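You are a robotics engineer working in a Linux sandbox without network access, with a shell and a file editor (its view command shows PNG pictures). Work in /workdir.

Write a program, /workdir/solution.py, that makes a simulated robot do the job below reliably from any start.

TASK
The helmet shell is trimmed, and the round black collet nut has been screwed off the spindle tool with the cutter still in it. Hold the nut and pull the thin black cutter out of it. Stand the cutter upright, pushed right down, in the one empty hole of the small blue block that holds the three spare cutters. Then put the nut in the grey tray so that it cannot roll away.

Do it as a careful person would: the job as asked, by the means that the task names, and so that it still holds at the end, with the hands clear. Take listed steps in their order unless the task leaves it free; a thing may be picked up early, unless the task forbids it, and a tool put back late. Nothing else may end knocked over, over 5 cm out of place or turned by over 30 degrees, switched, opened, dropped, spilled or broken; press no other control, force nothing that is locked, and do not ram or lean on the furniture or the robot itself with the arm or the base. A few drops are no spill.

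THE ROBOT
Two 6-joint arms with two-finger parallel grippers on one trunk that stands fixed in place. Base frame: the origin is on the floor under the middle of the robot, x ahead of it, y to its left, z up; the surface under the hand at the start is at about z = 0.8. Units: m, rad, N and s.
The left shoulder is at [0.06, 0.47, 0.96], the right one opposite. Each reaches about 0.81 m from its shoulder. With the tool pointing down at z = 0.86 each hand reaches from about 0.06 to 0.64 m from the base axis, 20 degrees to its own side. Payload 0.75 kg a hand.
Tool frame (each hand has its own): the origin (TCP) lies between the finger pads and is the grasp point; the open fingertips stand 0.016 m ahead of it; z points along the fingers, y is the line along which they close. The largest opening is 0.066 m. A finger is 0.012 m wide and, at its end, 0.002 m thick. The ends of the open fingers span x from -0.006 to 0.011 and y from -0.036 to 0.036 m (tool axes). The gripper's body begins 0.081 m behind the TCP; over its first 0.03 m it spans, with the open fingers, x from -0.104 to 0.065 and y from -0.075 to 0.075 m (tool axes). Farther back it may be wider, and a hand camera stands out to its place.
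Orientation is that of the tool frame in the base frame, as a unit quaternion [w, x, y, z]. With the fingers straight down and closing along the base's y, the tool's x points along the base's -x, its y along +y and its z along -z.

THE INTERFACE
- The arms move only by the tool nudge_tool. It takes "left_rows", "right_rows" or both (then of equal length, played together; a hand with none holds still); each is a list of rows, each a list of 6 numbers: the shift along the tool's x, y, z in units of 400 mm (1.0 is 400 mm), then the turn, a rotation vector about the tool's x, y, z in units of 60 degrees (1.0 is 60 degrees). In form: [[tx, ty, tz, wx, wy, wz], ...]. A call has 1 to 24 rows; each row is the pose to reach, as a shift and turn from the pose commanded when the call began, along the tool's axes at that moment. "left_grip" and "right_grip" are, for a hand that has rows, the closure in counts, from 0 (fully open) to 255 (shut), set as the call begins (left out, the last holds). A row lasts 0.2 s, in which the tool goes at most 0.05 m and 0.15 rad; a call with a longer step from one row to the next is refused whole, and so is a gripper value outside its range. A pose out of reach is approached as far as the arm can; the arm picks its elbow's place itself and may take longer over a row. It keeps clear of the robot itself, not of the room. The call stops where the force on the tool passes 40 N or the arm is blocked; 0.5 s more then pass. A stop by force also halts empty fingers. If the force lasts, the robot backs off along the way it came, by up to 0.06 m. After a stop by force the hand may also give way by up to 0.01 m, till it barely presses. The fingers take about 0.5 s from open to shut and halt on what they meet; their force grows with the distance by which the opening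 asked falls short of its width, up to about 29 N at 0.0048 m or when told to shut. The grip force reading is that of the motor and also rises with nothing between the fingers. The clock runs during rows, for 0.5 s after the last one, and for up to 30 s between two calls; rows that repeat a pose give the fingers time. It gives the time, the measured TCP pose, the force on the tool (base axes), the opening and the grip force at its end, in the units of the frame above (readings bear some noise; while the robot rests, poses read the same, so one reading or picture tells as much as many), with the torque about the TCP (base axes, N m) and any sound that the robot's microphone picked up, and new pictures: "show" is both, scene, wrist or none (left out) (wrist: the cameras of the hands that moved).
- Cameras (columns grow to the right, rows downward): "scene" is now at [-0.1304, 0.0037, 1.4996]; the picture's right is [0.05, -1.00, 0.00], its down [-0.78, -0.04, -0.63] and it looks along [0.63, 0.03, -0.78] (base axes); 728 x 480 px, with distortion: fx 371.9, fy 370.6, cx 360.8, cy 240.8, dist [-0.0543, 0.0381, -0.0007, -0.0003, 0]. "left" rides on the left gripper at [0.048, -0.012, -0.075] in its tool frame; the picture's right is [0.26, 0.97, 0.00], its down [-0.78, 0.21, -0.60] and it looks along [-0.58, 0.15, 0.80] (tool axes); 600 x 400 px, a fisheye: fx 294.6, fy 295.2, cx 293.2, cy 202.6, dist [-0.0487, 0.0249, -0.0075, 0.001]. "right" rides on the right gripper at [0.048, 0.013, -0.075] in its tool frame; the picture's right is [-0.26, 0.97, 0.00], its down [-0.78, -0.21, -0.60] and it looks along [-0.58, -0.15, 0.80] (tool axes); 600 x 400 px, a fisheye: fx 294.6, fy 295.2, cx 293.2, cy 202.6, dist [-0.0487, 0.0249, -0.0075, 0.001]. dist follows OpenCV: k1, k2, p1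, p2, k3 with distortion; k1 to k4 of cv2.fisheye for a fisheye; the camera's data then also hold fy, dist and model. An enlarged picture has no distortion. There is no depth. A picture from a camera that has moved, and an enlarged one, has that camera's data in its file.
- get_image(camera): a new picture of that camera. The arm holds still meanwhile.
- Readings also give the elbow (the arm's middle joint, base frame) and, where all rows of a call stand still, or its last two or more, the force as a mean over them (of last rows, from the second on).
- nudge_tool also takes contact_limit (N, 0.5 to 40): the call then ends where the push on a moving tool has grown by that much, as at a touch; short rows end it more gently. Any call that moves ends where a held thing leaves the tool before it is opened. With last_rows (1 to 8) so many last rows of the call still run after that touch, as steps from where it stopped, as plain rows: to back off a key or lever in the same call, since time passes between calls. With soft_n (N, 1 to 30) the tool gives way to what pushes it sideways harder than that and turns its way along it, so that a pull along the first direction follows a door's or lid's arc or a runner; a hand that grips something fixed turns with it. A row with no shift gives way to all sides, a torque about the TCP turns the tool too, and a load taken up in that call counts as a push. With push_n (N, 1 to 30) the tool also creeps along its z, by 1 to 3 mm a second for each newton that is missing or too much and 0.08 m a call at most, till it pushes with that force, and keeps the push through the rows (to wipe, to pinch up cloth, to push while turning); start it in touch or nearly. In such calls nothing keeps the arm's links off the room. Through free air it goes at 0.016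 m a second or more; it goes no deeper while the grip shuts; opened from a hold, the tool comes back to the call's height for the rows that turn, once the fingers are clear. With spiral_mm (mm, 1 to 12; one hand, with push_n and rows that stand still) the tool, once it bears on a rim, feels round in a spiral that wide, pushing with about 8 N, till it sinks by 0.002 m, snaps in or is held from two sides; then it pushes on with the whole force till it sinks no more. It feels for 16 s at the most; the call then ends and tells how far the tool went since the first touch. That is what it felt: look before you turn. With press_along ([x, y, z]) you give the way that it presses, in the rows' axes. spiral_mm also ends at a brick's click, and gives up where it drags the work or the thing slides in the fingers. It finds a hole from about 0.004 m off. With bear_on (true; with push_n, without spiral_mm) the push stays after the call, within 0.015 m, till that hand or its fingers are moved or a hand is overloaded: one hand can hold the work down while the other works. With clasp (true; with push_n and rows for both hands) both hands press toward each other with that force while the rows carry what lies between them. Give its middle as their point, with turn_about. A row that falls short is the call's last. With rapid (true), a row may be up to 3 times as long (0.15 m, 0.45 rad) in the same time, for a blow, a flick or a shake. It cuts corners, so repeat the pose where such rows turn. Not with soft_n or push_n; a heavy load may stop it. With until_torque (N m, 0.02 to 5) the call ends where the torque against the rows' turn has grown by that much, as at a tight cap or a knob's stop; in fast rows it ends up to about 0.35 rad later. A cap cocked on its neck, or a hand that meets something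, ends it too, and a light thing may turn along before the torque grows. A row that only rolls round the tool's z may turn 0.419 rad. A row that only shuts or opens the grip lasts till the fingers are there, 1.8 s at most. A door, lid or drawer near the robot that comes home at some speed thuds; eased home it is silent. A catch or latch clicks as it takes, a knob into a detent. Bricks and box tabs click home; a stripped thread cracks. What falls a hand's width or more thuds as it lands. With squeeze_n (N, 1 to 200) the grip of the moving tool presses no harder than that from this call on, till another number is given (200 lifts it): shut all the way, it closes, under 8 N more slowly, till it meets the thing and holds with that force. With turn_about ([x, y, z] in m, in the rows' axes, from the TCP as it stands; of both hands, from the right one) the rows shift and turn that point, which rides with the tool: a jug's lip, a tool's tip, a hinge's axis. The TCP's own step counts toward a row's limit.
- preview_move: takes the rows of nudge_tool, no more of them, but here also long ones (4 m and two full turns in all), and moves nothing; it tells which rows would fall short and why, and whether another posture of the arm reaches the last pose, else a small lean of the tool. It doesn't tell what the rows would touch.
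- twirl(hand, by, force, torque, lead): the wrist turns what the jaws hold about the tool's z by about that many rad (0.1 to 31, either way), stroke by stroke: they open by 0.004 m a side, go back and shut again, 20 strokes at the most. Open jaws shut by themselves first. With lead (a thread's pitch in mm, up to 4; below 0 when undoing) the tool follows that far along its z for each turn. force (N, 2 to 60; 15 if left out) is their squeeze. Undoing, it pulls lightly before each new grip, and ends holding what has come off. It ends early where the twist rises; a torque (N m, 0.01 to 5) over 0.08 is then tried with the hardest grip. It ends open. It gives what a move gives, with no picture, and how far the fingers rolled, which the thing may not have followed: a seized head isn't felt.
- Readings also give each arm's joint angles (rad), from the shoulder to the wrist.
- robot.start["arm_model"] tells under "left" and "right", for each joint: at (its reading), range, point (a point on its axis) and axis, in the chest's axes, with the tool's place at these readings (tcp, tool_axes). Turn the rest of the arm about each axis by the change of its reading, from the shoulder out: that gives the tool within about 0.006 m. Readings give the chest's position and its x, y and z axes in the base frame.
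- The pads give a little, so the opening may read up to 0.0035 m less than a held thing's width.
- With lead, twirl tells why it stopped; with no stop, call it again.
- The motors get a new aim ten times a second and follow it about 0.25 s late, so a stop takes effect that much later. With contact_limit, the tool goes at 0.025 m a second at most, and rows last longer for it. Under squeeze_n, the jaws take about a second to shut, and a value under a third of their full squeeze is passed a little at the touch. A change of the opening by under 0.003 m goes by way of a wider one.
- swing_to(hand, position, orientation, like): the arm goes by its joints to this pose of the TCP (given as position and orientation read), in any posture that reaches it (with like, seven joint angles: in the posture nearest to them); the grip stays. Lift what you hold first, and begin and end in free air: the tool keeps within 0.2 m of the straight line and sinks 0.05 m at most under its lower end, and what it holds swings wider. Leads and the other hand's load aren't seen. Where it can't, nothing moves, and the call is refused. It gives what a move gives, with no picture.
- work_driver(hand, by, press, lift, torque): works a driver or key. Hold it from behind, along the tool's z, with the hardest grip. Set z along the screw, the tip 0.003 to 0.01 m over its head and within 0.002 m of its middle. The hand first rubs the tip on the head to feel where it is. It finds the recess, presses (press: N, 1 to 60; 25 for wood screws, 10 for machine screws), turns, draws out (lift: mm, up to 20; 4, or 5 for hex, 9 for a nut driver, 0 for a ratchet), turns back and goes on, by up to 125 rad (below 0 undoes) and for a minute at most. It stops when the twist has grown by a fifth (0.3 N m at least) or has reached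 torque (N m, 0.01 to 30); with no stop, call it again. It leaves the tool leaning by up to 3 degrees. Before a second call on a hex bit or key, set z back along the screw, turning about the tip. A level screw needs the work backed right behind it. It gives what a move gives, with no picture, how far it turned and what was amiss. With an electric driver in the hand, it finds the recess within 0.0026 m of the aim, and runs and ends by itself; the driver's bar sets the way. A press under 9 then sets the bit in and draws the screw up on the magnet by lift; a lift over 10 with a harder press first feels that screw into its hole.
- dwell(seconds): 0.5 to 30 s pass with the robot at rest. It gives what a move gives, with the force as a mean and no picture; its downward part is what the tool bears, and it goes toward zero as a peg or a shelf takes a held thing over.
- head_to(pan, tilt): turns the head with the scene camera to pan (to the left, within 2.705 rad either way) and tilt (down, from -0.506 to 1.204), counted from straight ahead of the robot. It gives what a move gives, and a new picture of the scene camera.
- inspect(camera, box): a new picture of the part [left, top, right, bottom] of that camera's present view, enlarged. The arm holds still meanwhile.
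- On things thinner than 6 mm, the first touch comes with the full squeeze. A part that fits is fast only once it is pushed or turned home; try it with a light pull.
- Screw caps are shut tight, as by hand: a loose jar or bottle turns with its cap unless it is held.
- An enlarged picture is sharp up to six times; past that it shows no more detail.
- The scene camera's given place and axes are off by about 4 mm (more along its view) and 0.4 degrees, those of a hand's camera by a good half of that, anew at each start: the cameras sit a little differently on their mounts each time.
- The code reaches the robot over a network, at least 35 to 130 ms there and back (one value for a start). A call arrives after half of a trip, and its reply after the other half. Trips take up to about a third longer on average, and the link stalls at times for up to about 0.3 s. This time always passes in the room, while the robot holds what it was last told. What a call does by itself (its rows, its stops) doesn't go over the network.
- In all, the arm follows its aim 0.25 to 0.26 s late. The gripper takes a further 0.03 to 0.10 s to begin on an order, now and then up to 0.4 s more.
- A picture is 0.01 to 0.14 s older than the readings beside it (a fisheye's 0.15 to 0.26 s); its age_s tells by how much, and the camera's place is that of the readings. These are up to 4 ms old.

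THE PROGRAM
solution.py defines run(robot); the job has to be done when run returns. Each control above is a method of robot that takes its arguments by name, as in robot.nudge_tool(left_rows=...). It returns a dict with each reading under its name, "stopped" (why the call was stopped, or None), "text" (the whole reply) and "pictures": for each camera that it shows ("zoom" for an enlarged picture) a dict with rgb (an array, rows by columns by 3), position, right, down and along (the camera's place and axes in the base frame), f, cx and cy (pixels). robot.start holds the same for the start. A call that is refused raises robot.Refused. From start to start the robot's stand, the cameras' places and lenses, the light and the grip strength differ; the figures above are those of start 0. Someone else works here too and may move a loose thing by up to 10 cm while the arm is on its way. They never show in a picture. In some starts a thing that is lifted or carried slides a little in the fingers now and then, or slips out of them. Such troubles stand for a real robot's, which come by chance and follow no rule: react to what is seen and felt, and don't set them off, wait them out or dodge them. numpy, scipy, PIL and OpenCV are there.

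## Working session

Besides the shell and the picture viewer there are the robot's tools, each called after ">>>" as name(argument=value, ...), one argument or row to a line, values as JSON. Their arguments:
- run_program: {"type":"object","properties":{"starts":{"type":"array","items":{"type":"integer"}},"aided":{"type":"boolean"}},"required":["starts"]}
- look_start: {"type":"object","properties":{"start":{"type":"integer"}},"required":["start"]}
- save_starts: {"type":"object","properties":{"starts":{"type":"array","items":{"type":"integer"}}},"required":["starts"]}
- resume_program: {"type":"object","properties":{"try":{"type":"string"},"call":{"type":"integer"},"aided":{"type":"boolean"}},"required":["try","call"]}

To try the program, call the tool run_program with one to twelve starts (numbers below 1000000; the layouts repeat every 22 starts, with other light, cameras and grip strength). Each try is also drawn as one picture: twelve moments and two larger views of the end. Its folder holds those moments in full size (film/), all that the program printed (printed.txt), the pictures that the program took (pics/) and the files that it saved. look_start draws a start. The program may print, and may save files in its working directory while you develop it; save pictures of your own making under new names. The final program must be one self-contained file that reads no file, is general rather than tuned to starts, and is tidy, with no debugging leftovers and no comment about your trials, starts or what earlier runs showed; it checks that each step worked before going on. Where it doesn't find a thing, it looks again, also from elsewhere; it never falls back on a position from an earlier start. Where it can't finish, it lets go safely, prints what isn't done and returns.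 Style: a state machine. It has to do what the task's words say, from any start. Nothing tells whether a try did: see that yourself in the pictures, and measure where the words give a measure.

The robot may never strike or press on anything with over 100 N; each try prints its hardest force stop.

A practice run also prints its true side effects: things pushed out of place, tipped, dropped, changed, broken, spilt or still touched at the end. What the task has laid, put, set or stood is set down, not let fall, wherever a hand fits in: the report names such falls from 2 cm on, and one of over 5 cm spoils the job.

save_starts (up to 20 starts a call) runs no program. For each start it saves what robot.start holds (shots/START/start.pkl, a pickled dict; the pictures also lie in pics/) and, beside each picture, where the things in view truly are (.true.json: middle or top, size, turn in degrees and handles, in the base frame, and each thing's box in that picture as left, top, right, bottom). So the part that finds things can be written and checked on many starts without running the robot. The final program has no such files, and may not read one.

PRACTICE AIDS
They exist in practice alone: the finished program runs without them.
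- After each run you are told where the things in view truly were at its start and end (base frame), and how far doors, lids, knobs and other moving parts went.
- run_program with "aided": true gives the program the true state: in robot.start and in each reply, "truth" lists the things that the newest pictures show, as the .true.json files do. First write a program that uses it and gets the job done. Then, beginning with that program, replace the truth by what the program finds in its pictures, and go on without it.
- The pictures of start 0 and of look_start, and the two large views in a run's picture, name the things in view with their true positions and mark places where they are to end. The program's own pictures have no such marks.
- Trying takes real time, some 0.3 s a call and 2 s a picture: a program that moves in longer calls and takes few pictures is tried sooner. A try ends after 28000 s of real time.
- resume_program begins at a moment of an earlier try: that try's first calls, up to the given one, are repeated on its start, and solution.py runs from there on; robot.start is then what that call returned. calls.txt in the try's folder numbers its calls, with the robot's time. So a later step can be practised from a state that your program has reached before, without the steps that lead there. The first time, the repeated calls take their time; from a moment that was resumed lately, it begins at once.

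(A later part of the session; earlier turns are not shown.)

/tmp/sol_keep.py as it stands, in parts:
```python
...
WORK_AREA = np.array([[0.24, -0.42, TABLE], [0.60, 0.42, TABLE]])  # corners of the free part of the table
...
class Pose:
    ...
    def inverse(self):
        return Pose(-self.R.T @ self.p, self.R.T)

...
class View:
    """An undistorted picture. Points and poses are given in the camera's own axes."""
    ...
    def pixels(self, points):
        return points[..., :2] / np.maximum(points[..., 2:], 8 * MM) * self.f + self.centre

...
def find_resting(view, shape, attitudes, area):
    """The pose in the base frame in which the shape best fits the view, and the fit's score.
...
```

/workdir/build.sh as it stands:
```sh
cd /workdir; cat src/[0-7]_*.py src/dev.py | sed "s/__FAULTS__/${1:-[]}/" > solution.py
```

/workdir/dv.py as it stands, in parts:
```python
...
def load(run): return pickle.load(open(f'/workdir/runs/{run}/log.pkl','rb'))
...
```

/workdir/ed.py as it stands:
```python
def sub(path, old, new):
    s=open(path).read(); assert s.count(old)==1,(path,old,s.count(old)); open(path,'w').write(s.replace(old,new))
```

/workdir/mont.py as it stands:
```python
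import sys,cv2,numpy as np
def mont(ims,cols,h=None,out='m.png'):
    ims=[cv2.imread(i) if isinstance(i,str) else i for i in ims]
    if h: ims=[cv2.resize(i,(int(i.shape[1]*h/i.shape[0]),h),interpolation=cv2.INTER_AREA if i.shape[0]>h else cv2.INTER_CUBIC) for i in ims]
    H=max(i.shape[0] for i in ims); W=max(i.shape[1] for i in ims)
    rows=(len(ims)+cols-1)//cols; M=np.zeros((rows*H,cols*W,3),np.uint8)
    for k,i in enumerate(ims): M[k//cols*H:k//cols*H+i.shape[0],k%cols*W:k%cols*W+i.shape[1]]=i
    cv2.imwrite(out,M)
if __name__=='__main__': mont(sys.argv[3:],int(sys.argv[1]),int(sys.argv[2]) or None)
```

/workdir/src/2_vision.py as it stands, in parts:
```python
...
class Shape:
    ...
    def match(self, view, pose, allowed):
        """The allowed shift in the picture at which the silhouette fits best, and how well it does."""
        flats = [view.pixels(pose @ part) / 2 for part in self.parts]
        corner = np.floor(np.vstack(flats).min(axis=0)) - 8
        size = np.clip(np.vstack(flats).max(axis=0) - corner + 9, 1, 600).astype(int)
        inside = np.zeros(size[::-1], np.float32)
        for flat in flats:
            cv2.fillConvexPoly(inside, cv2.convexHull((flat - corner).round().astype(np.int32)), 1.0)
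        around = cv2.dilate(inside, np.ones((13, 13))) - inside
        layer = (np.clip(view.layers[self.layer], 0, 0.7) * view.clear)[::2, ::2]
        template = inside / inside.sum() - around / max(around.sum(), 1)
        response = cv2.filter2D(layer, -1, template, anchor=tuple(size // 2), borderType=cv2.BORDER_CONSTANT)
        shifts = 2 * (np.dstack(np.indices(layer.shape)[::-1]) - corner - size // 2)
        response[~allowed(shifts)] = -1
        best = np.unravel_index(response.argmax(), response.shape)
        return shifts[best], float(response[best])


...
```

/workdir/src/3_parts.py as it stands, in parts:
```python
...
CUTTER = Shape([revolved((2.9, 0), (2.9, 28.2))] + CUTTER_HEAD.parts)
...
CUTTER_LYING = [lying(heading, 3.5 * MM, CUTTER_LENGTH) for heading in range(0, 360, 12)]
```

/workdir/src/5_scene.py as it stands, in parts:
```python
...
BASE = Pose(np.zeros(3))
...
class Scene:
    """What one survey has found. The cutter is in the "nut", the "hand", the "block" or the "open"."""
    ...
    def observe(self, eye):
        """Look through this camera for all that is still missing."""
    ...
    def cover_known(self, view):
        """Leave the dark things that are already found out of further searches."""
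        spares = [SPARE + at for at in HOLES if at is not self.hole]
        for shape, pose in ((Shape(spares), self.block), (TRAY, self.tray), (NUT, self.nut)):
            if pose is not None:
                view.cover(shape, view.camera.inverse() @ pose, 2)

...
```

```bash
cd /workdir && cat src/7_task.py
```

```text
# ---------------------------------------------------------------- the job

MOST_SETBACKS, MOST_STATES = 12, 60
LIFTS = np.arange(0, 130, 5) * MM


def between_pads(pose):
    """A round part's pose in tool axes, once the shutting fingers have centred it."""
    return Pose(pose.p * [1, 0, 1], turn_onto(pose.axis, pose.axis * [1, 0, 1]) @ pose.R)


class Job:
    """The state machine. Each state is a method that does one step, checks it and returns the next state.

    A state that fails raises Setback, which leads to recover and from there to a fresh survey."""

    def __init__(self, robot):
        self.link = Link(robot)
        self.left, self.right = self.hands = Hand(self.link, "left"), Hand(self.link, "right")
        self.head = Head(self.link, self.hands)
        self.scene = None
        self.held = self.held_cov = None  # the free cutter's pose in the left hand's tool axes
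        self.uncalibrated = list(self.hands)
        self.cutter_seated = self.nut_stowed = False

    def planner(self, target):
        return Planner(self.scene, self.left, self.right, target)

    # ------------------------------------------------------------ motions

    def park(self, hand):
        """Back out along the fingers and go where the hand hides nothing from the head."""
        pose, side = hand.pose(), 1 if hand is self.left else -1
        if pose.p[2] < TABLE + 0.11:
            hand.move(backed(pose, 0.04), 0.08)
            hand.move(backed(pose, 0.05, max(0.0, TABLE + 0.09 - pose.p[2])))
        goal = Pose([0.27, side * 0.37, 1.03], leaning(0, 10))
        if np.linalg.norm(hand.pose().p - goal.p) > 0.04:
            hand.move(goal)

    def close_in(self, hand, grasp, name, shapes, pose, near):
        """Go to near before the grasp, steering by the sight of the part at pose."""
        hand.move(standoff(grasp), rest=2)
        hand.sight(name, shapes, pose)
        hand.move(backed(grasp, near), 0.1, rest=2)
        hand.sight(name, shapes, pose)

    def grasp(self, hand, name, width, pose):
        """Shut the fingers on the part at pose; gives its pose in tool axes."""
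        hand.grip(0)
        note('grasp', name, hand.side, hand.opening)
        if not hand.holds(width):
            raise Setback(f"the fingers missed the {name}")
        return between_pads(hand.pose().inverse() @ pose)

    def take_nut(self, hand, take):
        hand.grip(WIDE)
        self.close_in(hand, take, "nut", [self.scene.nut_shape], self.scene.nut, 0.055)
        hand.settle(take)
        return self.grasp(hand, "nut", NUT_WIDTH, self.scene.nut)

    def take_loose_cutter(self, hand, take):
        """For a lying cutter, the fingertips first feel for what it lies on."""
        cutter = self.scene.cutter
        hand.grip(NARROW)
        self.close_in(hand, take, "cutter", [CUTTER], cutter, 0.04)
        if on_its_side(cutter):
            hand.settle(take.shifted(UP * 6 * MM))
            if not hand.lower(take.shifted(-UP * 15 * MM)):
                raise Setback("the fingertips met nothing beside the cutter")
            hand.relax()
        else:
            hand.settle(take, speed=0.04)
        note('at', (hand.pose().p - take.p) * 1e3)
        return self.grasp(hand, "cutter", CUTTER_WIDTH, cutter)

    def carry(self, hand, goal, name, load):
        """Carry the load (points in tool axes) to just above goal, no higher than the things on the way ask for."""
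        width = hand.opening
        points, obstacles = np.vstack([hand.hull(width), load]), self.scene.obstacles(name) + [TABLE_TOP]
        lifts = [next((h for h in LIFTS if clearance(pose @ points + UP * h, obstacles) > 17 * MM), LIFTS[-1])
                 for pose in hand.way_to(goal)]
        lifts = maximum_filter1d(lifts, 3)
        note('carry', lifts * 1e3)
        hand.settle(hand.pose().shifted(UP * lifts[0]), 5 * MM, tries=2)
        dev_drop(self, name)
        hand.move(goal.shifted(UP * lifts[-1]), 0.12, rest=2, arch=lifts - np.linspace(lifts[0], lifts[-1], len(lifts)))
        if not hand.holds(width):
            raise Setback(f"the {name} has slipped out")

    def set_down(self, hand, goal, opening):
        hand.move(goal.shifted(UP * 7 * MM), 0.06)
        if not hand.lower(goal.shifted(-UP * 18 * MM)):
            raise Setback("there was nothing to set the load on")
        note('down', (hand.pose().p - goal.p) * 1e3)
        hand.relax()
        hand.grip(opening)
        self.park(hand)

    def move_nut(self, hand, take, put):
        note('nut by', hand.side, describe(take), describe(put))
        in_tool = self.take_nut(hand, take)
        self.carry(hand, put, "nut", in_tool @ self.scene.nut_shape.points)
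        self.set_down(hand, put, WIDE)

    def over_hole(self, heading, height):
        """The left hand's pose that holds the cutter upright with its foot so high above the hole."""
        R = leaning(heading, PULL_LEAN)
        R = turn_onto(R @ self.held.axis, UP) @ R
        return Pose(self.scene.mouth + UP * height - R @ self.held.p, R)

    def depth_in_hole(self):
        return (self.scene.mouth - self.left.pose() @ self.held.p)[2]

    def push_home(self):
        """Press the cutter down in its hole and let go of it."""
        hand = self.left
        hand.push(-UP * 14)
        hand.relax()
        self.held = None
        hand.grip(NARROW)
        hand.move(backed(hand.pose(), 0.04), 0.05)

    # ------------------------------------------------------------ looking

    def lookouts(self, scene):
        """Cameras to look through, each brought into place when its turn comes."""
        for pan, tilt in ((0.0, 0.88), (0.1, 0.98)):
            self.head.aim(pan, tilt)
            yield self.head
        for hand, side in ((self.left, 1), (self.right, -1)):
            if not hand.shut:
                for x, y in ((0.36, 0.12), (0.28, 0.06)):
                    hand.move(Pose([x, side * y, 1.05], leaning(0, 10)), rest=2)
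                    if scene.block is not None:
                        with contextlib.suppress(Setback):
                            hand.sight("block", [BLOCK], scene.block)
                    yield hand
                self.park(hand)

    def sight_cutter(self, view):
        """Find how the cutter sits between the left hand's fingers: as before, or else slid along the pads."""
        to_camera = self.left.mount.inverse()
        pivot = self.held @ Pose(UP * CUTTER_GRIP)

        def in_tool(x):
            return pivot.moved(x) @ Pose(-UP * CUTTER_GRIP)

        def fitted(spread, slide):
            fit = Fit(view, [CUTTER], lambda x: to_camera @ in_tool(x), self.held_cov + np.diag(spread) ** 2)
            fit.x[:3] = pivot.axis * slide * MM
            return fit.refine()

        firm = fitted([0.2 * MM, 0.1 * MM, 0.2 * MM, 0.003, 0.005, 0.003], 0)
        slid = max((fitted([3 * MM, 0.3 * MM, 3 * MM, 0.01, 0.15, 0.01], slide) for slide in (0, -3, 3, -6, 6, -9)),
                   key=lambda fit: fit.score)
        fit = firm if firm.score > slid.score - 0.05 and firm.surprise < 4 else slid
        dev_fit('firm' if fit is firm else 'slid', self.left, fit)
        if fit.score < 0.6:
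            raise Setback("the cutter is not seen in the fingers")
        self.held, self.held_cov = in_tool(fit.x), fit.cov

    def sight_hole(self, margin):
        """Find both the held cutter and the block in one picture."""
        hand, scene = self.left, self.scene
        view = hand.view_of(np.vstack([scene.block @ BLOCK.points, hand.pose() @ self.held.p]), margin)
        self.sight_cutter(view)
        view.cover(CUTTER, hand.mount.inverse() @ self.held, 3)
        hand.sight("block", [BLOCK, Shape([HOLE + scene.hole])], scene.block, view)

    # ------------------------------------------------------------ states

    def prepare(self):
        for hand in list(self.uncalibrated):
            self.park(hand)
            if not hand.calibrate_camera():
                hand.move(Pose(hand.pose().p * [1.2, 0.6, 1], leaning(0, 0)))
                raise Setback("the fingertips are not seen")
            self.uncalibrated.remove(hand)
        return self.survey

    def survey(self):
        """Find all four things, from as many places as that takes."""
        scene = Scene(self.scene, None if self.held is None else "hand")
        for eye in self.lookouts(scene):
            scene.observe(eye)
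            if not scene.missing():
                if eye is not self.head:
                    self.park(eye)
                self.scene = scene
                return self.choose
        raise Setback("not seen: the " + " and the ".join(scene.missing()))

    def choose(self):
        scene = self.scene
        self.cutter_seated &= scene.cutter_in == "block"
        self.nut_stowed &= scene.in_tray(scene.nut.p) and not on_its_side(scene.nut)
        if scene.cutter_in == "hand":
            return self.stand_cutter
        if scene.cutter_in == "open":
            return self.pick_up_cutter
        if scene.cutter_in == "block" and not self.cutter_seated:
            return self.check_cutter
        if on_its_side(scene.nut):
            return self.stand_nut
        if scene.cutter_in == "nut":
            return self.pull_cutter if self.planner("nut").stance(scene.nut.p, 0.15)[0] > 10 * MM else self.fetch_nut
        return None if self.nut_stowed else self.stow_nut

    def fetch_nut(self):
        """Bring the nut to where both hands can get at it."""
        planner = self.planner("nut")
        self.move_nut(*planner.moving_nut(planner.work_spot()))
        return self.survey

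    def pull_cutter(self):
        """The right hand holds the nut down on the table while the left one draws the cutter up and out."""
        left, right, nut = self.left, self.right, self.scene.nut
        hold, pull = self.planner("nut").stance(nut.p, 0.15)[1]
        left.grip(NARROW)
        self.close_in(left, pull, "nut", [NUT_WITH_CUTTER], nut, 0.045)
        left.move(standoff(pull))
        in_tool = self.take_nut(right, hold)
        centred = np.r_[(right.pose() @ in_tool.p)[:2], nut.p[2]]
        right.push(-UP * 14)
        pull = pull.shifted(centred - nut.p)
        left.move(backed(pull, 0.03), 0.08)
        left.settle(pull, speed=0.04)
        held = self.grasp(left, "cutter", CUTTER_WIDTH, Pose(centred + UP * CUTTER_SEAT))

        def drawn():
            return left.pose().p[2] - pull.p[2] - (right.pose().p[2] - hold.p[2])

        for rise in range(15, 70, 10):
            left.move(pull.shifted(UP * rise * MM), 0.03)
            note('pull', drawn() * 1e3, left.opening, right.opening)
            if drawn() > 18 * MM:
                break
        if drawn() < 15 * MM or not (left.holds(CUTTER_WIDTH) and right.holds(NUT_WIDTH)):
            raise Setback("the cutter did not come out of the nut")
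        self.held, self.held_cov = held, np.diag([1 * MM, 0.3 * MM, 1 * MM, 0.015, 0.02, 0.015]) ** 2
        left.move(pull.shifted(UP * 26 * MM - unit(pull.axis * [1, 1, 0]) * 0.04), 0.08)
        right.relax()
        right.grip(WIDE)
        self.park(right)
        return self.stand_cutter

    def stand_cutter(self):
        """Steer the cutter's foot into the hole by sight; if it lands on the rim, lift it and look again."""
        hand = self.left
        heading = self.planner("cutter").hole_heading(lambda heading: self.over_hole(heading, -HOLE_DEPTH))
        before = self.over_hole(heading, 15 * MM).shifted(-yaw(heading)[:, 0] * 0.07)
        self.carry(hand, before, "cutter", self.held @ CUTTER.points)
        self.sight_cutter(hand.view_of(hand.pose() @ self.held @ CUTTER.points))
        note('held', heading, self.held.p * 1e3, self.held.axis * 100)
        self.sight_hole(50)
        dev_drop(self, 'over')
        hand.move(self.over_hole(heading, 14 * MM), 0.08)
        for _ in range(5):
            hand.settle(self.over_hole(heading, 7 * MM))
            self.sight_hole(15)
            hand.settle(self.over_hole(heading, 3 * MM), 0.8 * MM, tries=2)
            note('foot', (hand.pose() @ self.held.p - self.scene.mouth) * 1e3)
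            hand.lower(self.over_hole(heading, -HOLE_DEPTH))
            note('lowered', (hand.pose() @ self.held.p - self.scene.mouth) * 1e3)
            if self.depth_in_hole() > 10 * MM:
                self.push_home()
                return self.check_cutter
        raise Setback("the cutter does not go into the hole")

    def check_cutter(self):
        """Measure how deep the cutter stands, and push again if it is not right down."""
        hand, scene = self.left, self.scene
        scene.cutter_in = "block"
        home = scene.seated
        grip = home @ (UP * CUTTER_GRIP)
        heading = self.planner("cutter").hole_heading(lambda heading: pinching(grip, heading, PULL_LEAN))
        take = pinching(grip, heading, PULL_LEAN)
        if np.linalg.norm(hand.pose().p - take.p) > 0.08:
            hand.grip(NARROW)
            self.close_in(hand, take, "block", [BLOCK], scene.block, 0.04)
        view = hand.view_of(scene.block @ BLOCK.points)
        hand.sight("block", [BLOCK], scene.block, view)
        view.camera = hand.pose() @ hand.mount
        cutter, score = max((find_cutter_head(view, home.shifted(UP * rise * MM), [1 * MM, 1 * MM, 3 * MM] + [0.04] * 3)
                             for rise in (0, 4, 8, 12)), key=lambda found: found[1])
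        note('seated', score, (cutter.p - home.p) * 1e3, cutter.axis * 100)
        if score < 0.55:
            raise Setback("the cutter is not seen in its hole")
        if cutter.p[2] - home.p[2] > 2.5 * MM:
            hand.settle(pinching(cutter @ (UP * CUTTER_GRIP), heading, PULL_LEAN), speed=0.04)
            self.grasp(hand, "cutter", CUTTER_WIDTH, cutter)
            hand.lower(hand.pose().shifted(home.p - cutter.p))
            self.push_home()
            return self.check_cutter
        self.cutter_seated = True
        self.park(hand)
        return self.survey

    def stow_nut(self):
        self.move_nut(*self.planner("nut").moving_nut(self.scene.tray.p + UP * TRAY_FLOOR))
        self.nut_stowed = True
        return self.survey

    def stand_nut(self):
        """Set a nut that lies on its side on its foot, turning it on the table first if need be."""
        planner, nut = self.planner("nut"), self.scene.nut
        pose = nut @ (UP * NUT_GRIP), heading_of(nut.axis), self.hands, HOLD_LEAN
        room, raising = planner.raising(*pose)
        if room > 5 * MM:
            hand, take = raising
            put = planner.decide(planner.pinch(hand, spot + UP * NUT_GRIP, HOLD_LEAN) for spot in [planner.work_spot()])
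            self.move_nut(hand, take, put)
        else:
            self.move_nut(*planner.turning(*pose, NUT_WIDTH / 2))
        return self.survey

    def pick_up_cutter(self):
        """Take up a cutter that has fallen. One that lies the wrong way for that is turned on the table first."""
        planner, cutter = self.planner("cutter"), self.scene.cutter
        grip = cutter @ (UP * CUTTER_GRIP)
        if on_its_side(cutter):
            part = grip + UP * 5.5 * MM, heading_of(cutter.axis), [self.left], 60
            room, raising = planner.raising(*part)
            if room < 5 * MM:
                hand, take, put = planner.turning(*part, 9 * MM)
                note('turn', hand.side, describe(take), describe(put))
                self.carry(hand, put, "cutter", self.take_loose_cutter(hand, take) @ CUTTER.points)
                self.set_down(hand, put, NARROW)
                return self.survey
            take = raising[1]
        else:
            take = planner.decide([planner.pinch(self.left, grip, PULL_LEAN)])
        note('raise', describe(take))
        self.held = self.take_loose_cutter(self.left, take)
        self.held_cov = np.diag([2 * MM, 0.3 * MM, 2 * MM, 0.02, 0.06, 0.02]) ** 2
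        return self.stand_cutter

    def recover(self):
        """Keep hold of a free cutter, set down whatever else the fingers have, and get clear."""
        if not self.left.holds(CUTTER_WIDTH):
            self.held = None
        for hand in self.hands:
            if hand is self.left and self.held is not None:
                hand.move(hand.pose().shifted(UP * (TABLE + 0.07 - (hand.pose() @ self.held.p)[2])), 0.06)
                hand.move(Pose([0.36, 0.38, hand.pose().p[2]], self.over_hole(10, 0).R), 0.1)
            else:
                self.let_go(hand)
            hand.doubt()
        return self.prepare

    def let_go(self, hand):
        if hand.shut and hand.opening > 1.5 * MM:
            hand.lower(hand.pose().shifted(UP * (TABLE - 5 * MM - hand.pose().p[2])))
            hand.relax()
            hand.grip(min(WIDE, hand.opening + 2 * NARROW))
        self.park(hand)
        if hand.shut:
            hand.grip(WIDE)

    def give_up(self):
        self.held = None
        for hand in self.hands:
            try:
                self.let_go(hand)
            except Setback as setback:
                print(f"While letting go: {setback}.")
        steps = {"the cutter does not stand in the block": self.cutter_seated, "the nut is not in the tray": self.nut_stowed}
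        print("Not done: " + ("; ".join(step for step, done in steps.items() if not done) or "the last check") + ".")


def run(robot):
    job, setbacks = Job(robot), 0
    state = job.prepare
    for _ in range(MOST_STATES):
        try:
            note('==', state.__name__)
            state = state()
        except Setback as setback:
            print(f"Setback in {state.__name__}: {setback}.")
            note('SETBACK', setback)
            state, setbacks = job.recover, setbacks + 1
        if state is None:
            print("Done: the cutter stands in the block and the nut stands in the tray.")
            return
        if setbacks > MOST_SETBACKS:
            break
    job.give_up()
```

```bash
cd /workdir && cat b11.py dv.py pk.py tr.py ed.py; ls runs | tail -30; cat runs/015_start19/notes.txt | tail -40
```

```text
from dv import *
def note(*a): print('   ',*[round(x,2) if isinstance(x,float) else x for x in a])
ims=[]
for n in range(19,25):
    start,log=load(f'015_start{n}')
    i0=[int(l[1:].split(']')[0]) for l in open(f'runs/015_start{n}/notes.txt') if 'FAULT' in l][0]
    pics=[r['pictures']['zoom'] for c,k,r in log[i0:] if c=='inspect' and k['camera']=='scene'][:3]
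    class Eye:
        i=0
        def view_of(s,p): s.i+=1; return View(pics[s.i-1],1500)
    sc=Scene(); sc.find_seated_cutter=lambda *a:None; print(n); sc.observe(Eye())
    v=View(pics[2],1500)
    if sc.cutter is not None: ims.append(overlay(pics[2],v,[(CUTTER,v.camera.inverse()@sc.cutter)],3,pad=30))
mont(ims,6,400)
import pickle,sys,glob,os,time,numpy as np
sys.path.insert(0,'/workdir')
from mont import mont
os.makedirs('/tmp/w',exist_ok=True); _src=open('/workdir/solution.py').read(); os.chdir('/tmp/w'); exec(_src); os.chdir('/workdir')
np.set_printoptions(precision=2,suppress=True,linewidth=220)
def dev_fit(*a): pass
def load(run): return pickle.load(open(f'/workdir/runs/{run}/log.pkl','rb'))
def overlay(pic,view,items,z=2,crop=True,pad=25):
    rgb=cv2.resize(pic['rgb'],view.clear.shape[::-1],interpolation=cv2.INTER_AREA)
    im=cv2.resize(np.ascontiguousarray(rgb[...,::-1]),None,fx=z,fy=z,interpolation=cv2.INTER_CUBIC); A=[]
    for sh,pose in items:
        P,_=sh.outline(view,pose); px=view.pixels(pose@P); A.append(px)
        for u in px: cv2.circle(im,tuple(np.round(((u+0.5)*z-0.5)*8).astype(int)),6,(0,0,255),-1,cv2.LINE_AA,3)
    A=np.vstack(A)
    if crop and len(A):
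        a=np.clip((A.min(0)-pad)*z,0,None).astype(int); b=((A.max(0)+pad)*z).astype(int); im=im[a[1]:b[1],a[0]:b[0]]
    return im
def truth(rep,name): return [t for t in rep['truth'] if t['name']==name][0]
"""pk.py RUN h cols idx... : montage of logged pictures by (1-based) call number"""
import sys,pickle,cv2
from mont import mont
start,log=pickle.load(open(f'/workdir/runs/{sys.argv[1]}/log.pkl','rb'))
ims=[]
for i in sys.argv[4:]:
    for p in log[int(i)-1][2]['pictures'].values():
        im=p['rgb'][...,::-1].copy(); cv2.putText(im,i,(5,25),0,0.8,(0,0,255),2); ims.append(im)
mont(ims,int(sys.argv[3]),int(sys.argv[2]))
"""tr.py RUN side from to : print a hand's readings per call"""
import sys,pickle,numpy as np
np.set_printoptions(precision=1,suppress=True,linewidth=200)
start,log=pickle.load(open(f'/workdir/runs/{sys.argv[1]}/log.pkl','rb')); s=sys.argv[2]
for i in range(int(sys.argv[3]),min(len(log),int(sys.argv[4]))+1):
    c,k,r=log[i-1]
    if s+'_position' in r and (s+'_rows' in k):
        print(i,len(k[s+'_rows']),k.get(s+'_grip',''),np.array(r[s+'_position'])*1e3,np.array(r[s+'_force']),round(r[s+'_opening']*1e3,1),[(t['name'][-4:],t.get('centre')) for t in r.get('truth',[]) if t['name'] in('collet nut','scrap tray')],(r['stopped'] or '')[:40])
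    elif c!='nudge_tool': print(i,c)
def sub(path, old, new):
    s=open(path).read(); assert s.count(old)==1,(path,old,s.count(old)); open(path,'w').write(s.replace(old,new))
011_start1
011_start2
011_start3
011_start4
011_start5
011_start6
011_start7
011_start8
012_start2
012_start5
012_start7
013_start10
013_start11
013_start12
013_start13
013_start14
013_start15
013_start16
013_start17
013_start18
013_start7
013_start8
013_start9
014_start17
015_start19
015_start20
015_start21
015_start22
015_start23
015_start24
[93] fit  head 0.00 s0.0 [0. 0. 0.] [0. 0. 0.]
[94] cutter 0.759 [380.3 180.  803.5] 18.906
[94] == choose
[94] == pick_up_cutter
[94] SETBACK no hand can get at the cutter
[94] == recover
[94] == prepare
[94] == survey
[95] block 0.989 [449.6 225.  800. ] 90.405 [ 78.8  -6.2  -0.8 -10.6]
[95] tray 0.83 [ 449.5 -134.   800. ] 90.351
[96] nut [313.7  94.2 800. ] [  0.   0. 100.] [(0.89, 0.98), (0.72, 0.33)]
[96] fit  head 0.00 s0.0 [0. 0. 0.] [0. 0. 0.]
[97] cutter 0.759 [380.4 180.  803.5] 18.847
[97] == choose
[97] == pick_up_cutter
[97] SETBACK no hand can get at the cutter
[97] == recover
[97] == prepare
[97] == survey
[98] block 0.978 [449.7 225.1 800. ] 90.223 [77.7 -6.1  1.4 -9.6]
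[98] tray 0.826 [ 449.5 -134.2  800. ] 90.39
[99] nut [313.6  94.2 800. ] [  0.   0. 100.] [(0.89, 0.98), (0.73, 0.35)]
[99] fit  head 0.00 s0.0 [0. 0. 0.] [0. 0. 0.]
[100] cutter 0.776 [380.4 180.  803.5] 18.887
[100] == choose
[100] == pick_up_cutter
[100] SETBACK no hand can get at the cutter
[100] == recover
[100] == prepare
[100] == survey
[101] block 1.0 [449.7 225.  800. ] 90.286 [ 79.   -6.9   0.4 -10.6]
[101] tray 0.84 [ 449.5 -134.2  800. ] 90.385
[102] nut [313.6  94.2 800. ] [  0.   0. 100.] [(0.85, 0.98), (0.72, 0.33)]
[102] fit  head 0.00 s0.0 [0. 0. 0.] [0. 0. 0.]
[103] cutter 0.759 [380.3 179.9 803.5] 18.913
[103] == choose
[103] == pick_up_cutter
[103] SETBACK no hand can get at the cutter
[103] == recover
[103] == prepare
```

```bash
cd /workdir && cat > b11.py <<'E'
from dv import *
import builtins
G=Scene.observe.__globals__
G['note']=lambda *a: print('   ',*[round(x,2) if isinstance(x,float) else x for x in a])
ims=[]
for n in range(19,25):
    start,log=load(f'015_start{n}')
    i0=[int(l[1:].split(']')[0]) for l in open(f'runs/015_start{n}/notes.txt') if 'FAULT' in l][0]
    pics=[(k['box'],r['pictures']['zoom']) for c,k,r in log[i0:] if c=='inspect' and k['camera']=='scene'][:4]
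    print(n,[b for b,p in pics])
    pics=[p for b,p in pics]
    class Eye:
        i=0
        def view_of(s,p): s.i+=1; return View(pics[s.i-1],1500)
    sc=Scene(); sc.find_seated_cutter=lambda *a:None; sc.observe(Eye())
    v=View(pics[2],1500)
    ims.append(pics[2]['rgb'][...,::-1].copy())
mont(ims,3,400)
E
python3 b11.py
```

```text
19 [[197, 196, 524, 311], [292, 239, 359, 305], [264, 215, 331, 277], [197, 196, 524, 311]]
    block 0.98 [449.68 225.02 800.  ] 90.27 [ 78.36  -6.99   0.24 -11.28]
    tray 0.82 [ 449.55 -134.12  800.  ] 90.33
    nut [313.65  94.28 800.  ] [  0.   0. 100.] [(0.84, 0.99), (0.72, 0.34)]
    cutter [389.42 182.94 800.  ] [  0.   0. 100.] [0.94, 0.76]
20 [[139, 183, 581, 332], [266, 238, 349, 320], [234, 210, 317, 286], [139, 183, 581, 332]]
    block 0.95 [444.32 221.11 800.  ] 90.46 [ 77.88  -7.73 -17.05 -13.47]
    tray 0.76 [ 444.4  -138.37  800.  ] 90.56
    nut [322.95 104.98 800.  ] [  0.   0. 100.] [(0.87, 0.99), (0.73, 0.38)]
    cutter [389.61 178.04 800.  ] [  0.   0. 100.] [0.89, 0.67]
21 [[146, 185, 575, 331], [273, 242, 355, 322], [351, 186, 424, 257], [174, 134, 600, 308]]
    block 0.93 [437.26 219.25 800.  ] 90.18 [ 71.33 -12.58   5.23  -4.67]
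    tray 0.83 [ 435.   -131.34  800.  ] 90.14
    nut [313.51  94.82 800.  ] [  0.   0. 100.] [(0.87, 0.99), (0.64, 0.3)]
    cutter [620.01  73.45 800.  ] [  0.   0. 100.] [0.0, 0.0]
22 [[151, 186, 570, 328], [288, 231, 365, 308], [257, 208, 335, 282], [180, 135, 594, 306]]
    block 0.97 [444.28 162.82 800.  ] 90.45 [ 73.17 -11.19   2.86 -14.21]
    tray 0.91 [ 444.79 -194.59  800.  ] 90.24
    nut [342.14  72.6  800.  ] [  0.   0. 100.] [(0.91, 0.99), (0.7, 0.4)]
    cutter [539.01 316.45 800.  ] [  0.   0. 100.] [0.0, 0.0]
23 [[168, 189, 552, 321], [318, 234, 390, 306], [266, 210, 339, 278], [168, 189, 552, 321]]
    block 1.0 [446.65 123.24 800.  ] 90.31 [ 80.25 -14.85   3.21 -12.85]
    tray 0.91 [ 447.02 -232.49  800.  ] 90.32
    nut [341.22  11.97 800.  ] [  0.   0. 100.] [(0.78, 0.98), (0.62, 0.48)]
    cutter [541.95 314.25 800.  ] [  0.   0. 100.] [0.0, 0.0]
24 [[152, 186, 568, 328], [273, 242, 353, 320], [241, 217, 322, 291], [152, 186, 568, 328]]
    block 0.99 [449.4 222.4 800. ] 90.91 [ 76.84 -14.7    3.6  -14.15]
    tray 0.79 [ 454.31 -135.59  800.  ] 91.08
    nut [312.32 100.78 800.  ] [  0.   0. 100.] [(0.9, 0.99), (0.71, 0.33)]
    cutter [508.46 349.28 800.  ] [  0.   0. 100.] [0.0, 0.0]
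```

View /workdir/m.png

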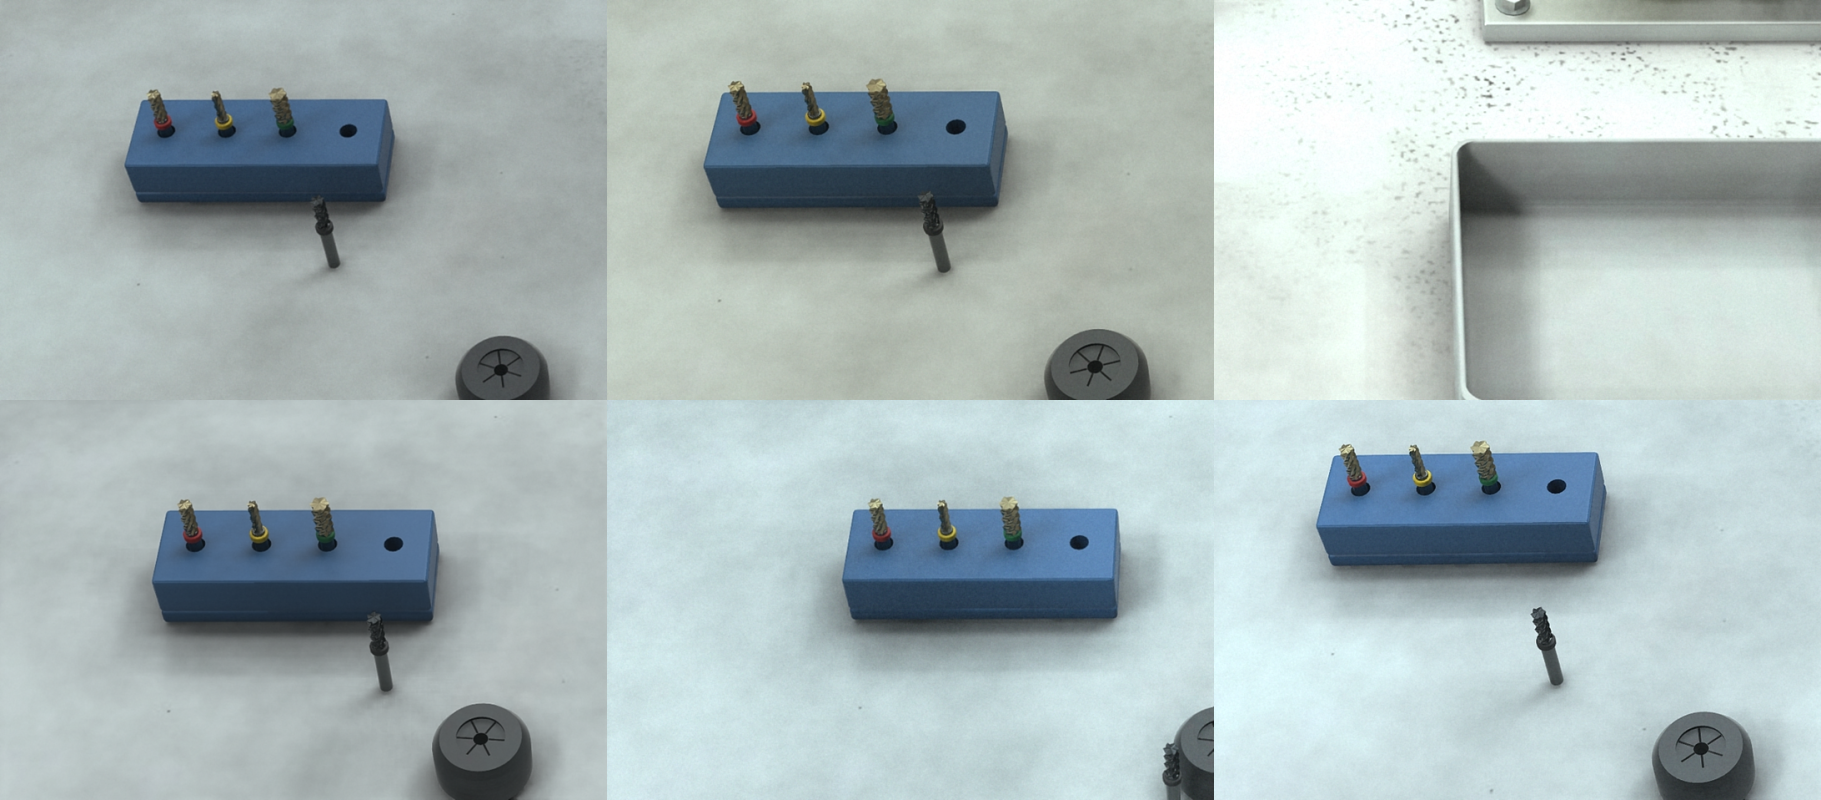

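```bash
cd /workdir && cat > b12.py <<'E'
from dv import *
ims=[]
for n in (21,22,23,24):
    start,log=load(f'015_start{n}')
    i0=[int(l[1:].split(']')[0]) for l in open(f'runs/015_start{n}/notes.txt') if 'FAULT' in l][0]
    pics=[r['pictures']['zoom'] for c,k,r in log[i0:] if c=='inspect' and k['camera']=='scene'][:1]
    v=View(pics[0],1500)
    im=np.ascontiguousarray(cv2.resize(pics[0]['rgb'],v.clear.shape[::-1])[...,::-1])
    c=np.array([[0.24,-0.42,.8],[0.6,-0.42,.8],[0.6,0.42,.8],[0.24,0.42,.8]])
    cv2.polylines(im,[v.pixels(v.camera.inverse()@c).astype(np.int32)],True,(0,0,255))
    print(im.shape,v.f)
    ims.append(im)
mont(ims,2,330)
E
python3 b12.py
```

```text
(479, 728, 3) 625.3
(479, 728, 3) 623.4
(479, 728, 3) 620.2
(479, 728, 3) 622.5
```

View /workdir/m.png

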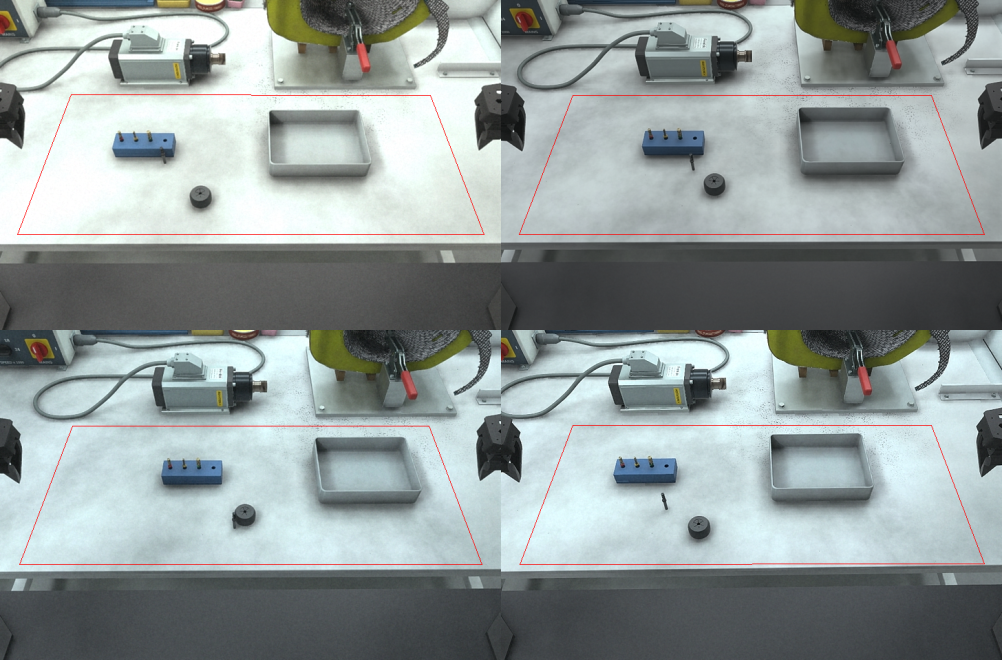

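```bash
cd /workdir && cat > b12.py <<'E'
from dv import *
G=Scene.observe.__globals__
G['note']=lambda *a: None
for n in (19,20,21,22,23,24):
    start,log=load(f'015_start{n}')
    i0=[int(l[1:].split(']')[0]) for l in open(f'runs/015_start{n}/notes.txt') if 'FAULT' in l][0]
    pics=[r['pictures']['zoom'] for c,k,r in log[i0:] if c=='inspect' and k['camera']=='scene'][:3]
    class Eye:
        i=0
        def view_of(s,p):
            s.i+=1; v=View(pics[s.i-1],1500)
            if s.i==1: s.first=v
            return v
    sc=Scene(); sc.find_seated_cutter=lambda *a:None; sc.find_loose_cutter=lambda *a:None; e=Eye(); sc.observe(e)
    v=e.first; sc.cover_known(v)
    for att in ([BASE],CUTTER_LYING[:15],[BASE]+CUTTER_LYING[:15]):
        p,s=find_resting(v,CUTTER,att,WORK_AREA)
        print(n,p@CUTTER.points.mean(0)*1e3,p.axis,s)
    cv2.imwrite(f'/tmp/w/l{n}.png',cv2.resize((np.clip(v.layers['black'],0,1)*v.clear*255).astype(np.uint8)[130:350,100:560],None,fx=2,fy=2))
mont([cv2.imread(f'/tmp/w/l{n}.png') for n in range(19,25)],2,440)
E
python3 b12.py
```

```text
19 [397.51 185.97 827.9 ] [0. 0. 1.] 0.6538461538461539
19 [418.18 192.96 803.5 ] [0.95 0.3  0.  ] 0.6666666666666666
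19 [418.18 192.96 803.5 ] [0.95 0.3  0.  ] 0.6666666666666666
20 [390.04 178.31 827.9 ] [0. 0. 1.] 0.8461538461538461
20 [417.51 187.16 803.5 ] [0.96 0.29 0.  ] 0.6666666666666666
20 [390.04 178.31 827.9 ] [0. 0. 1.] 0.8461538461538461
21 [451.75 -43.78 827.9 ] [0. 0. 1.] 0.38095238095238093
21 [416.43 180.48 803.5 ] [0.96 0.28 0.  ] 0.6296296296296297
21 [416.43 180.48 803.5 ] [0.96 0.28 0.  ] 0.6296296296296297
22 [ 460.87 -111.91  827.9 ] [0. 0. 1.] 0.0
22 [ 357.88 -206.51  803.5 ] [0. 1. 0.] 0.7058823529411765
22 [ 357.88 -206.51  803.5 ] [0. 1. 0.] 0.7058823529411765
23 [ 459.92 -156.3   827.9 ] [0. 0. 1.] 0.041666666666666664
23 [ 485.05 -169.68  803.5 ] [ 1.   -0.07  0.  ] 0.2
23 [ 485.05 -169.68  803.5 ] [ 1.   -0.07  0.  ] 0.2
24 [467.55 -61.06 827.9 ] [0. 0. 1.] 0.041666666666666664
24 [378.34 176.65 803.5 ] [0.95 0.32 0.  ] 0.8888888888888888
24 [366.09 -93.18 803.5 ] [-0.03  1.    0.  ] 0.65
```

View /workdir/m.png

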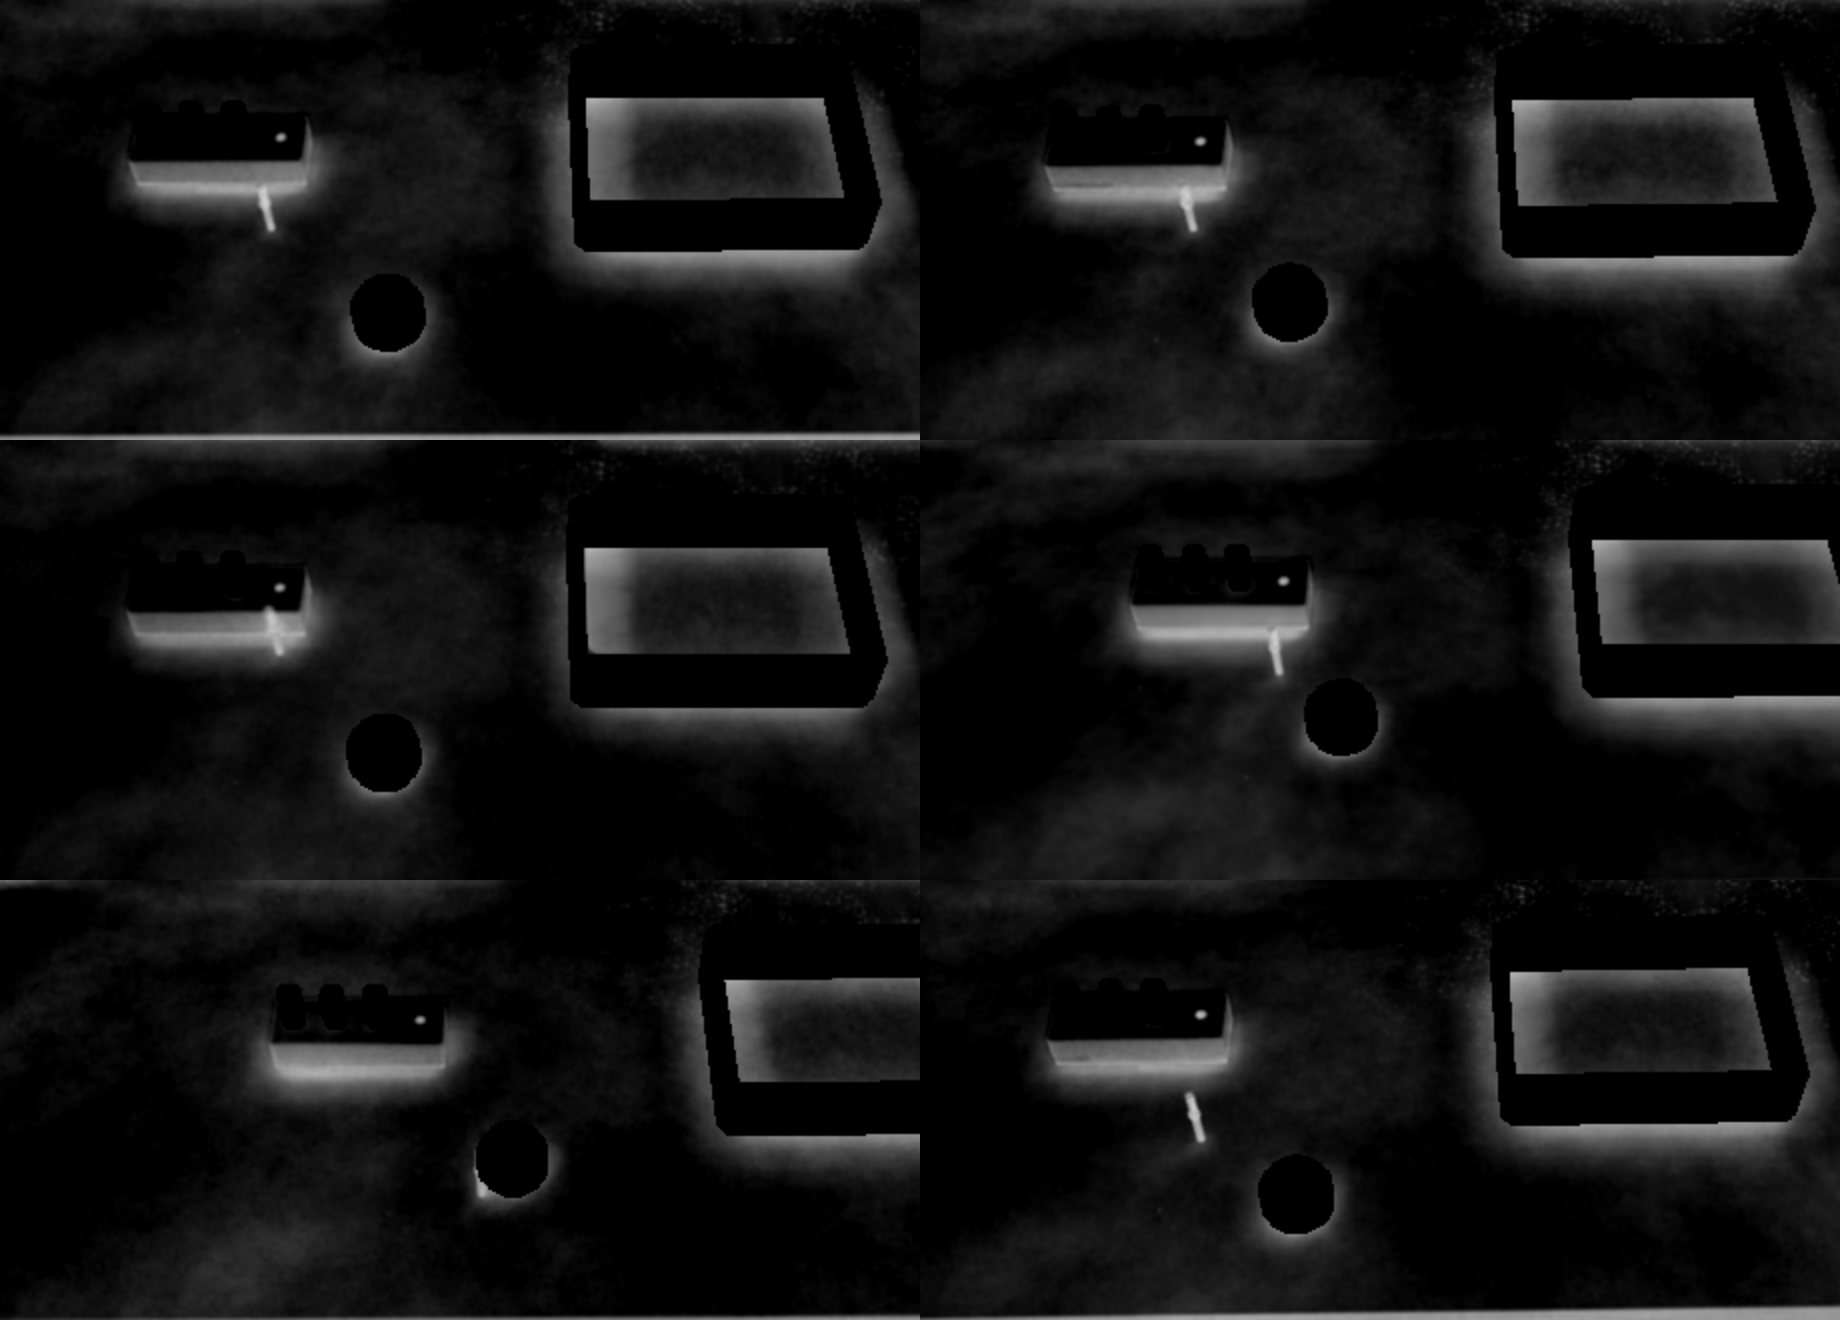

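```bash
cd /workdir && python3 - <<'E'
from ed import sub
sub('src/2_vision.py','''        layer = (np.clip(view.layers[self.layer], 0, 0.7) * view.clear)[::2, ::2]
        template = inside / inside.sum() - around / max(around.sum(), 1)
        response = cv2.filter2D(layer, -1, template, anchor=tuple(size // 2), borderType=cv2.BORDER_CONSTANT)
''','''        clear = view.clear[::2, ::2]
        layer = np.clip(view.layers[self.layer], 0, 0.7)[::2, ::2] * clear

        def mean(image, over):
            kernel = over / max(over.sum(), 1)
            return cv2.filter2D(image, -1, kernel, anchor=tuple(size // 2), borderType=cv2.BORDER_CONSTANT)

        background = (mean(layer, around) + 0.01) / (mean(clear, around) + 0.02)
        response = mean(layer, inside) - mean(clear, inside) * background
''')
E
sh build.sh; cat >> b12.py <<'E'
E
python3 b12.py
```

```text
19 [389.66 183.45 827.9 ] [0. 0. 1.] 0.8461538461538461
19 [423.31 264.34 803.5 ] [0.02 1.   0.  ] 0.9
19 [389.66 183.45 827.9 ] [0. 0. 1.] 0.8461538461538461
20 [387.98 177.73 827.9 ] [0. 0. 1.] 0.8076923076923077
20 [417.99 186.14 803.5 ] [-0.05  1.    0.  ] 0.7741935483870968
20 [387.98 177.73 827.9 ] [0. 0. 1.] 0.8076923076923077
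21 [401.53 175.4  827.9 ] [0. 0. 1.] 0.7307692307692307
21 [416.8  180.61 803.5 ] [0.95 0.31 0.  ] 0.6296296296296297
21 [401.53 175.4  827.9 ] [0. 0. 1.] 0.7307692307692307
22 [404.25 122.99 827.9 ] [0. 0. 1.] 0.44
22 [418.04 132.08 803.5 ] [-0.03  1.    0.  ] 0.8387096774193549
22 [418.04 132.08 803.5 ] [-0.03  1.    0.  ] 0.8387096774193549
23 [405.44 173.74 827.9 ] [0. 0. 1.] 0.4230769230769231
23 [419.54 155.48 803.5 ] [0.03 1.   0.  ] 0.9
23 [419.54 155.48 803.5 ] [0.03 1.   0.  ] 0.9
24 [360.22 170.41 827.9 ] [0. 0. 1.] 0.9230769230769231
24 [423.56 190.03 803.5 ] [-0.05  1.    0.  ] 0.9032258064516129
24 [360.22 170.41 827.9 ] [0. 0. 1.] 0.9230769230769231
```

```bash
cd /workdir && cat > b12.py <<'E'
from dv import *
G=Scene.observe.__globals__
G['note']=lambda *a: None
ims=[]
for n in (19,20,21,22,23,24):
    start,log=load(f'015_start{n}')
    i0=[int(l[1:].split(']')[0]) for l in open(f'runs/015_start{n}/notes.txt') if 'FAULT' in l][0]
    pics=[r['pictures']['zoom'] for c,k,r in log[i0:] if c=='inspect' and k['camera']=='scene'][:3]
    class Eye:
        i=0
        def view_of(s,p):
            s.i+=1; v=View(pics[s.i-1],1500)
            if s.i==1: s.first=v
            return v
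    sc=Scene(); sc.find_seated_cutter=lambda *a:None; sc.find_loose_cutter=lambda *a:None; e=Eye(); sc.observe(e)
    v=e.first; sc.cover_known(v)
    v.layers['black']=(v.layers['dark']-2*v.layers['blue'].clip(0)).clip(0)
    for att in ([BASE],CUTTER_LYING[:15],[BASE]+CUTTER_LYING[:15]):
        p,s=find_resting(v,CUTTER,att,WORK_AREA)
        print(n,p@CUTTER.points.mean(0)*1e3,p.axis,round(s,2))
    ims.append(cv2.cvtColor(cv2.resize((np.clip(v.layers['black'],0,1)*v.clear*255).astype(np.uint8)[170:330,140:400],None,fx=2,fy=2),cv2.COLOR_GRAY2BGR))
mont(ims,3,320)
E
python3 b12.py
```

```text
19 [388.43 183.03 827.9 ] [0. 0. 1.] 0.96
19 [421.96 206.9  803.5 ] [-0.01  1.    0.  ] 0.87
19 [388.43 183.03 827.9 ] [0. 0. 1.] 0.96
20 [386.48 177.17 827.9 ] [0. 0. 1.] 0.96
20 [417.08 186.39 803.5 ] [-0.03  1.    0.  ] 0.87
20 [386.48 177.17 827.9 ] [0. 0. 1.] 0.96
21 [397.25 173.78 827.9 ] [0. 0. 1.] 0.77
21 [410.65 198.37 803.5 ] [-0.01  1.    0.  ] 0.74
21 [397.25 173.78 827.9 ] [0. 0. 1.] 0.77
22 [385.16 118.7  827.9 ] [0. 0. 1.] 0.96
22 [416.43 196.42 803.5 ] [-0.01  1.    0.  ] 0.93
22 [385.16 118.7  827.9 ] [0. 0. 1.] 0.96
23 [303.47  31.61 827.9 ] [0. 0. 1.] 0.53
23 [418.24 150.8  803.5 ] [0.01 1.   0.  ] 0.9
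23 [418.24 150.8  803.5 ] [0.01 1.   0.  ] 0.9
24 [360.22 170.43 827.9 ] [0. 0. 1.] 0.92
24 [421.83 207.57 803.5 ] [0.01 1.   0.  ] 0.9
24 [360.22 170.43 827.9 ] [0. 0. 1.] 0.92
```

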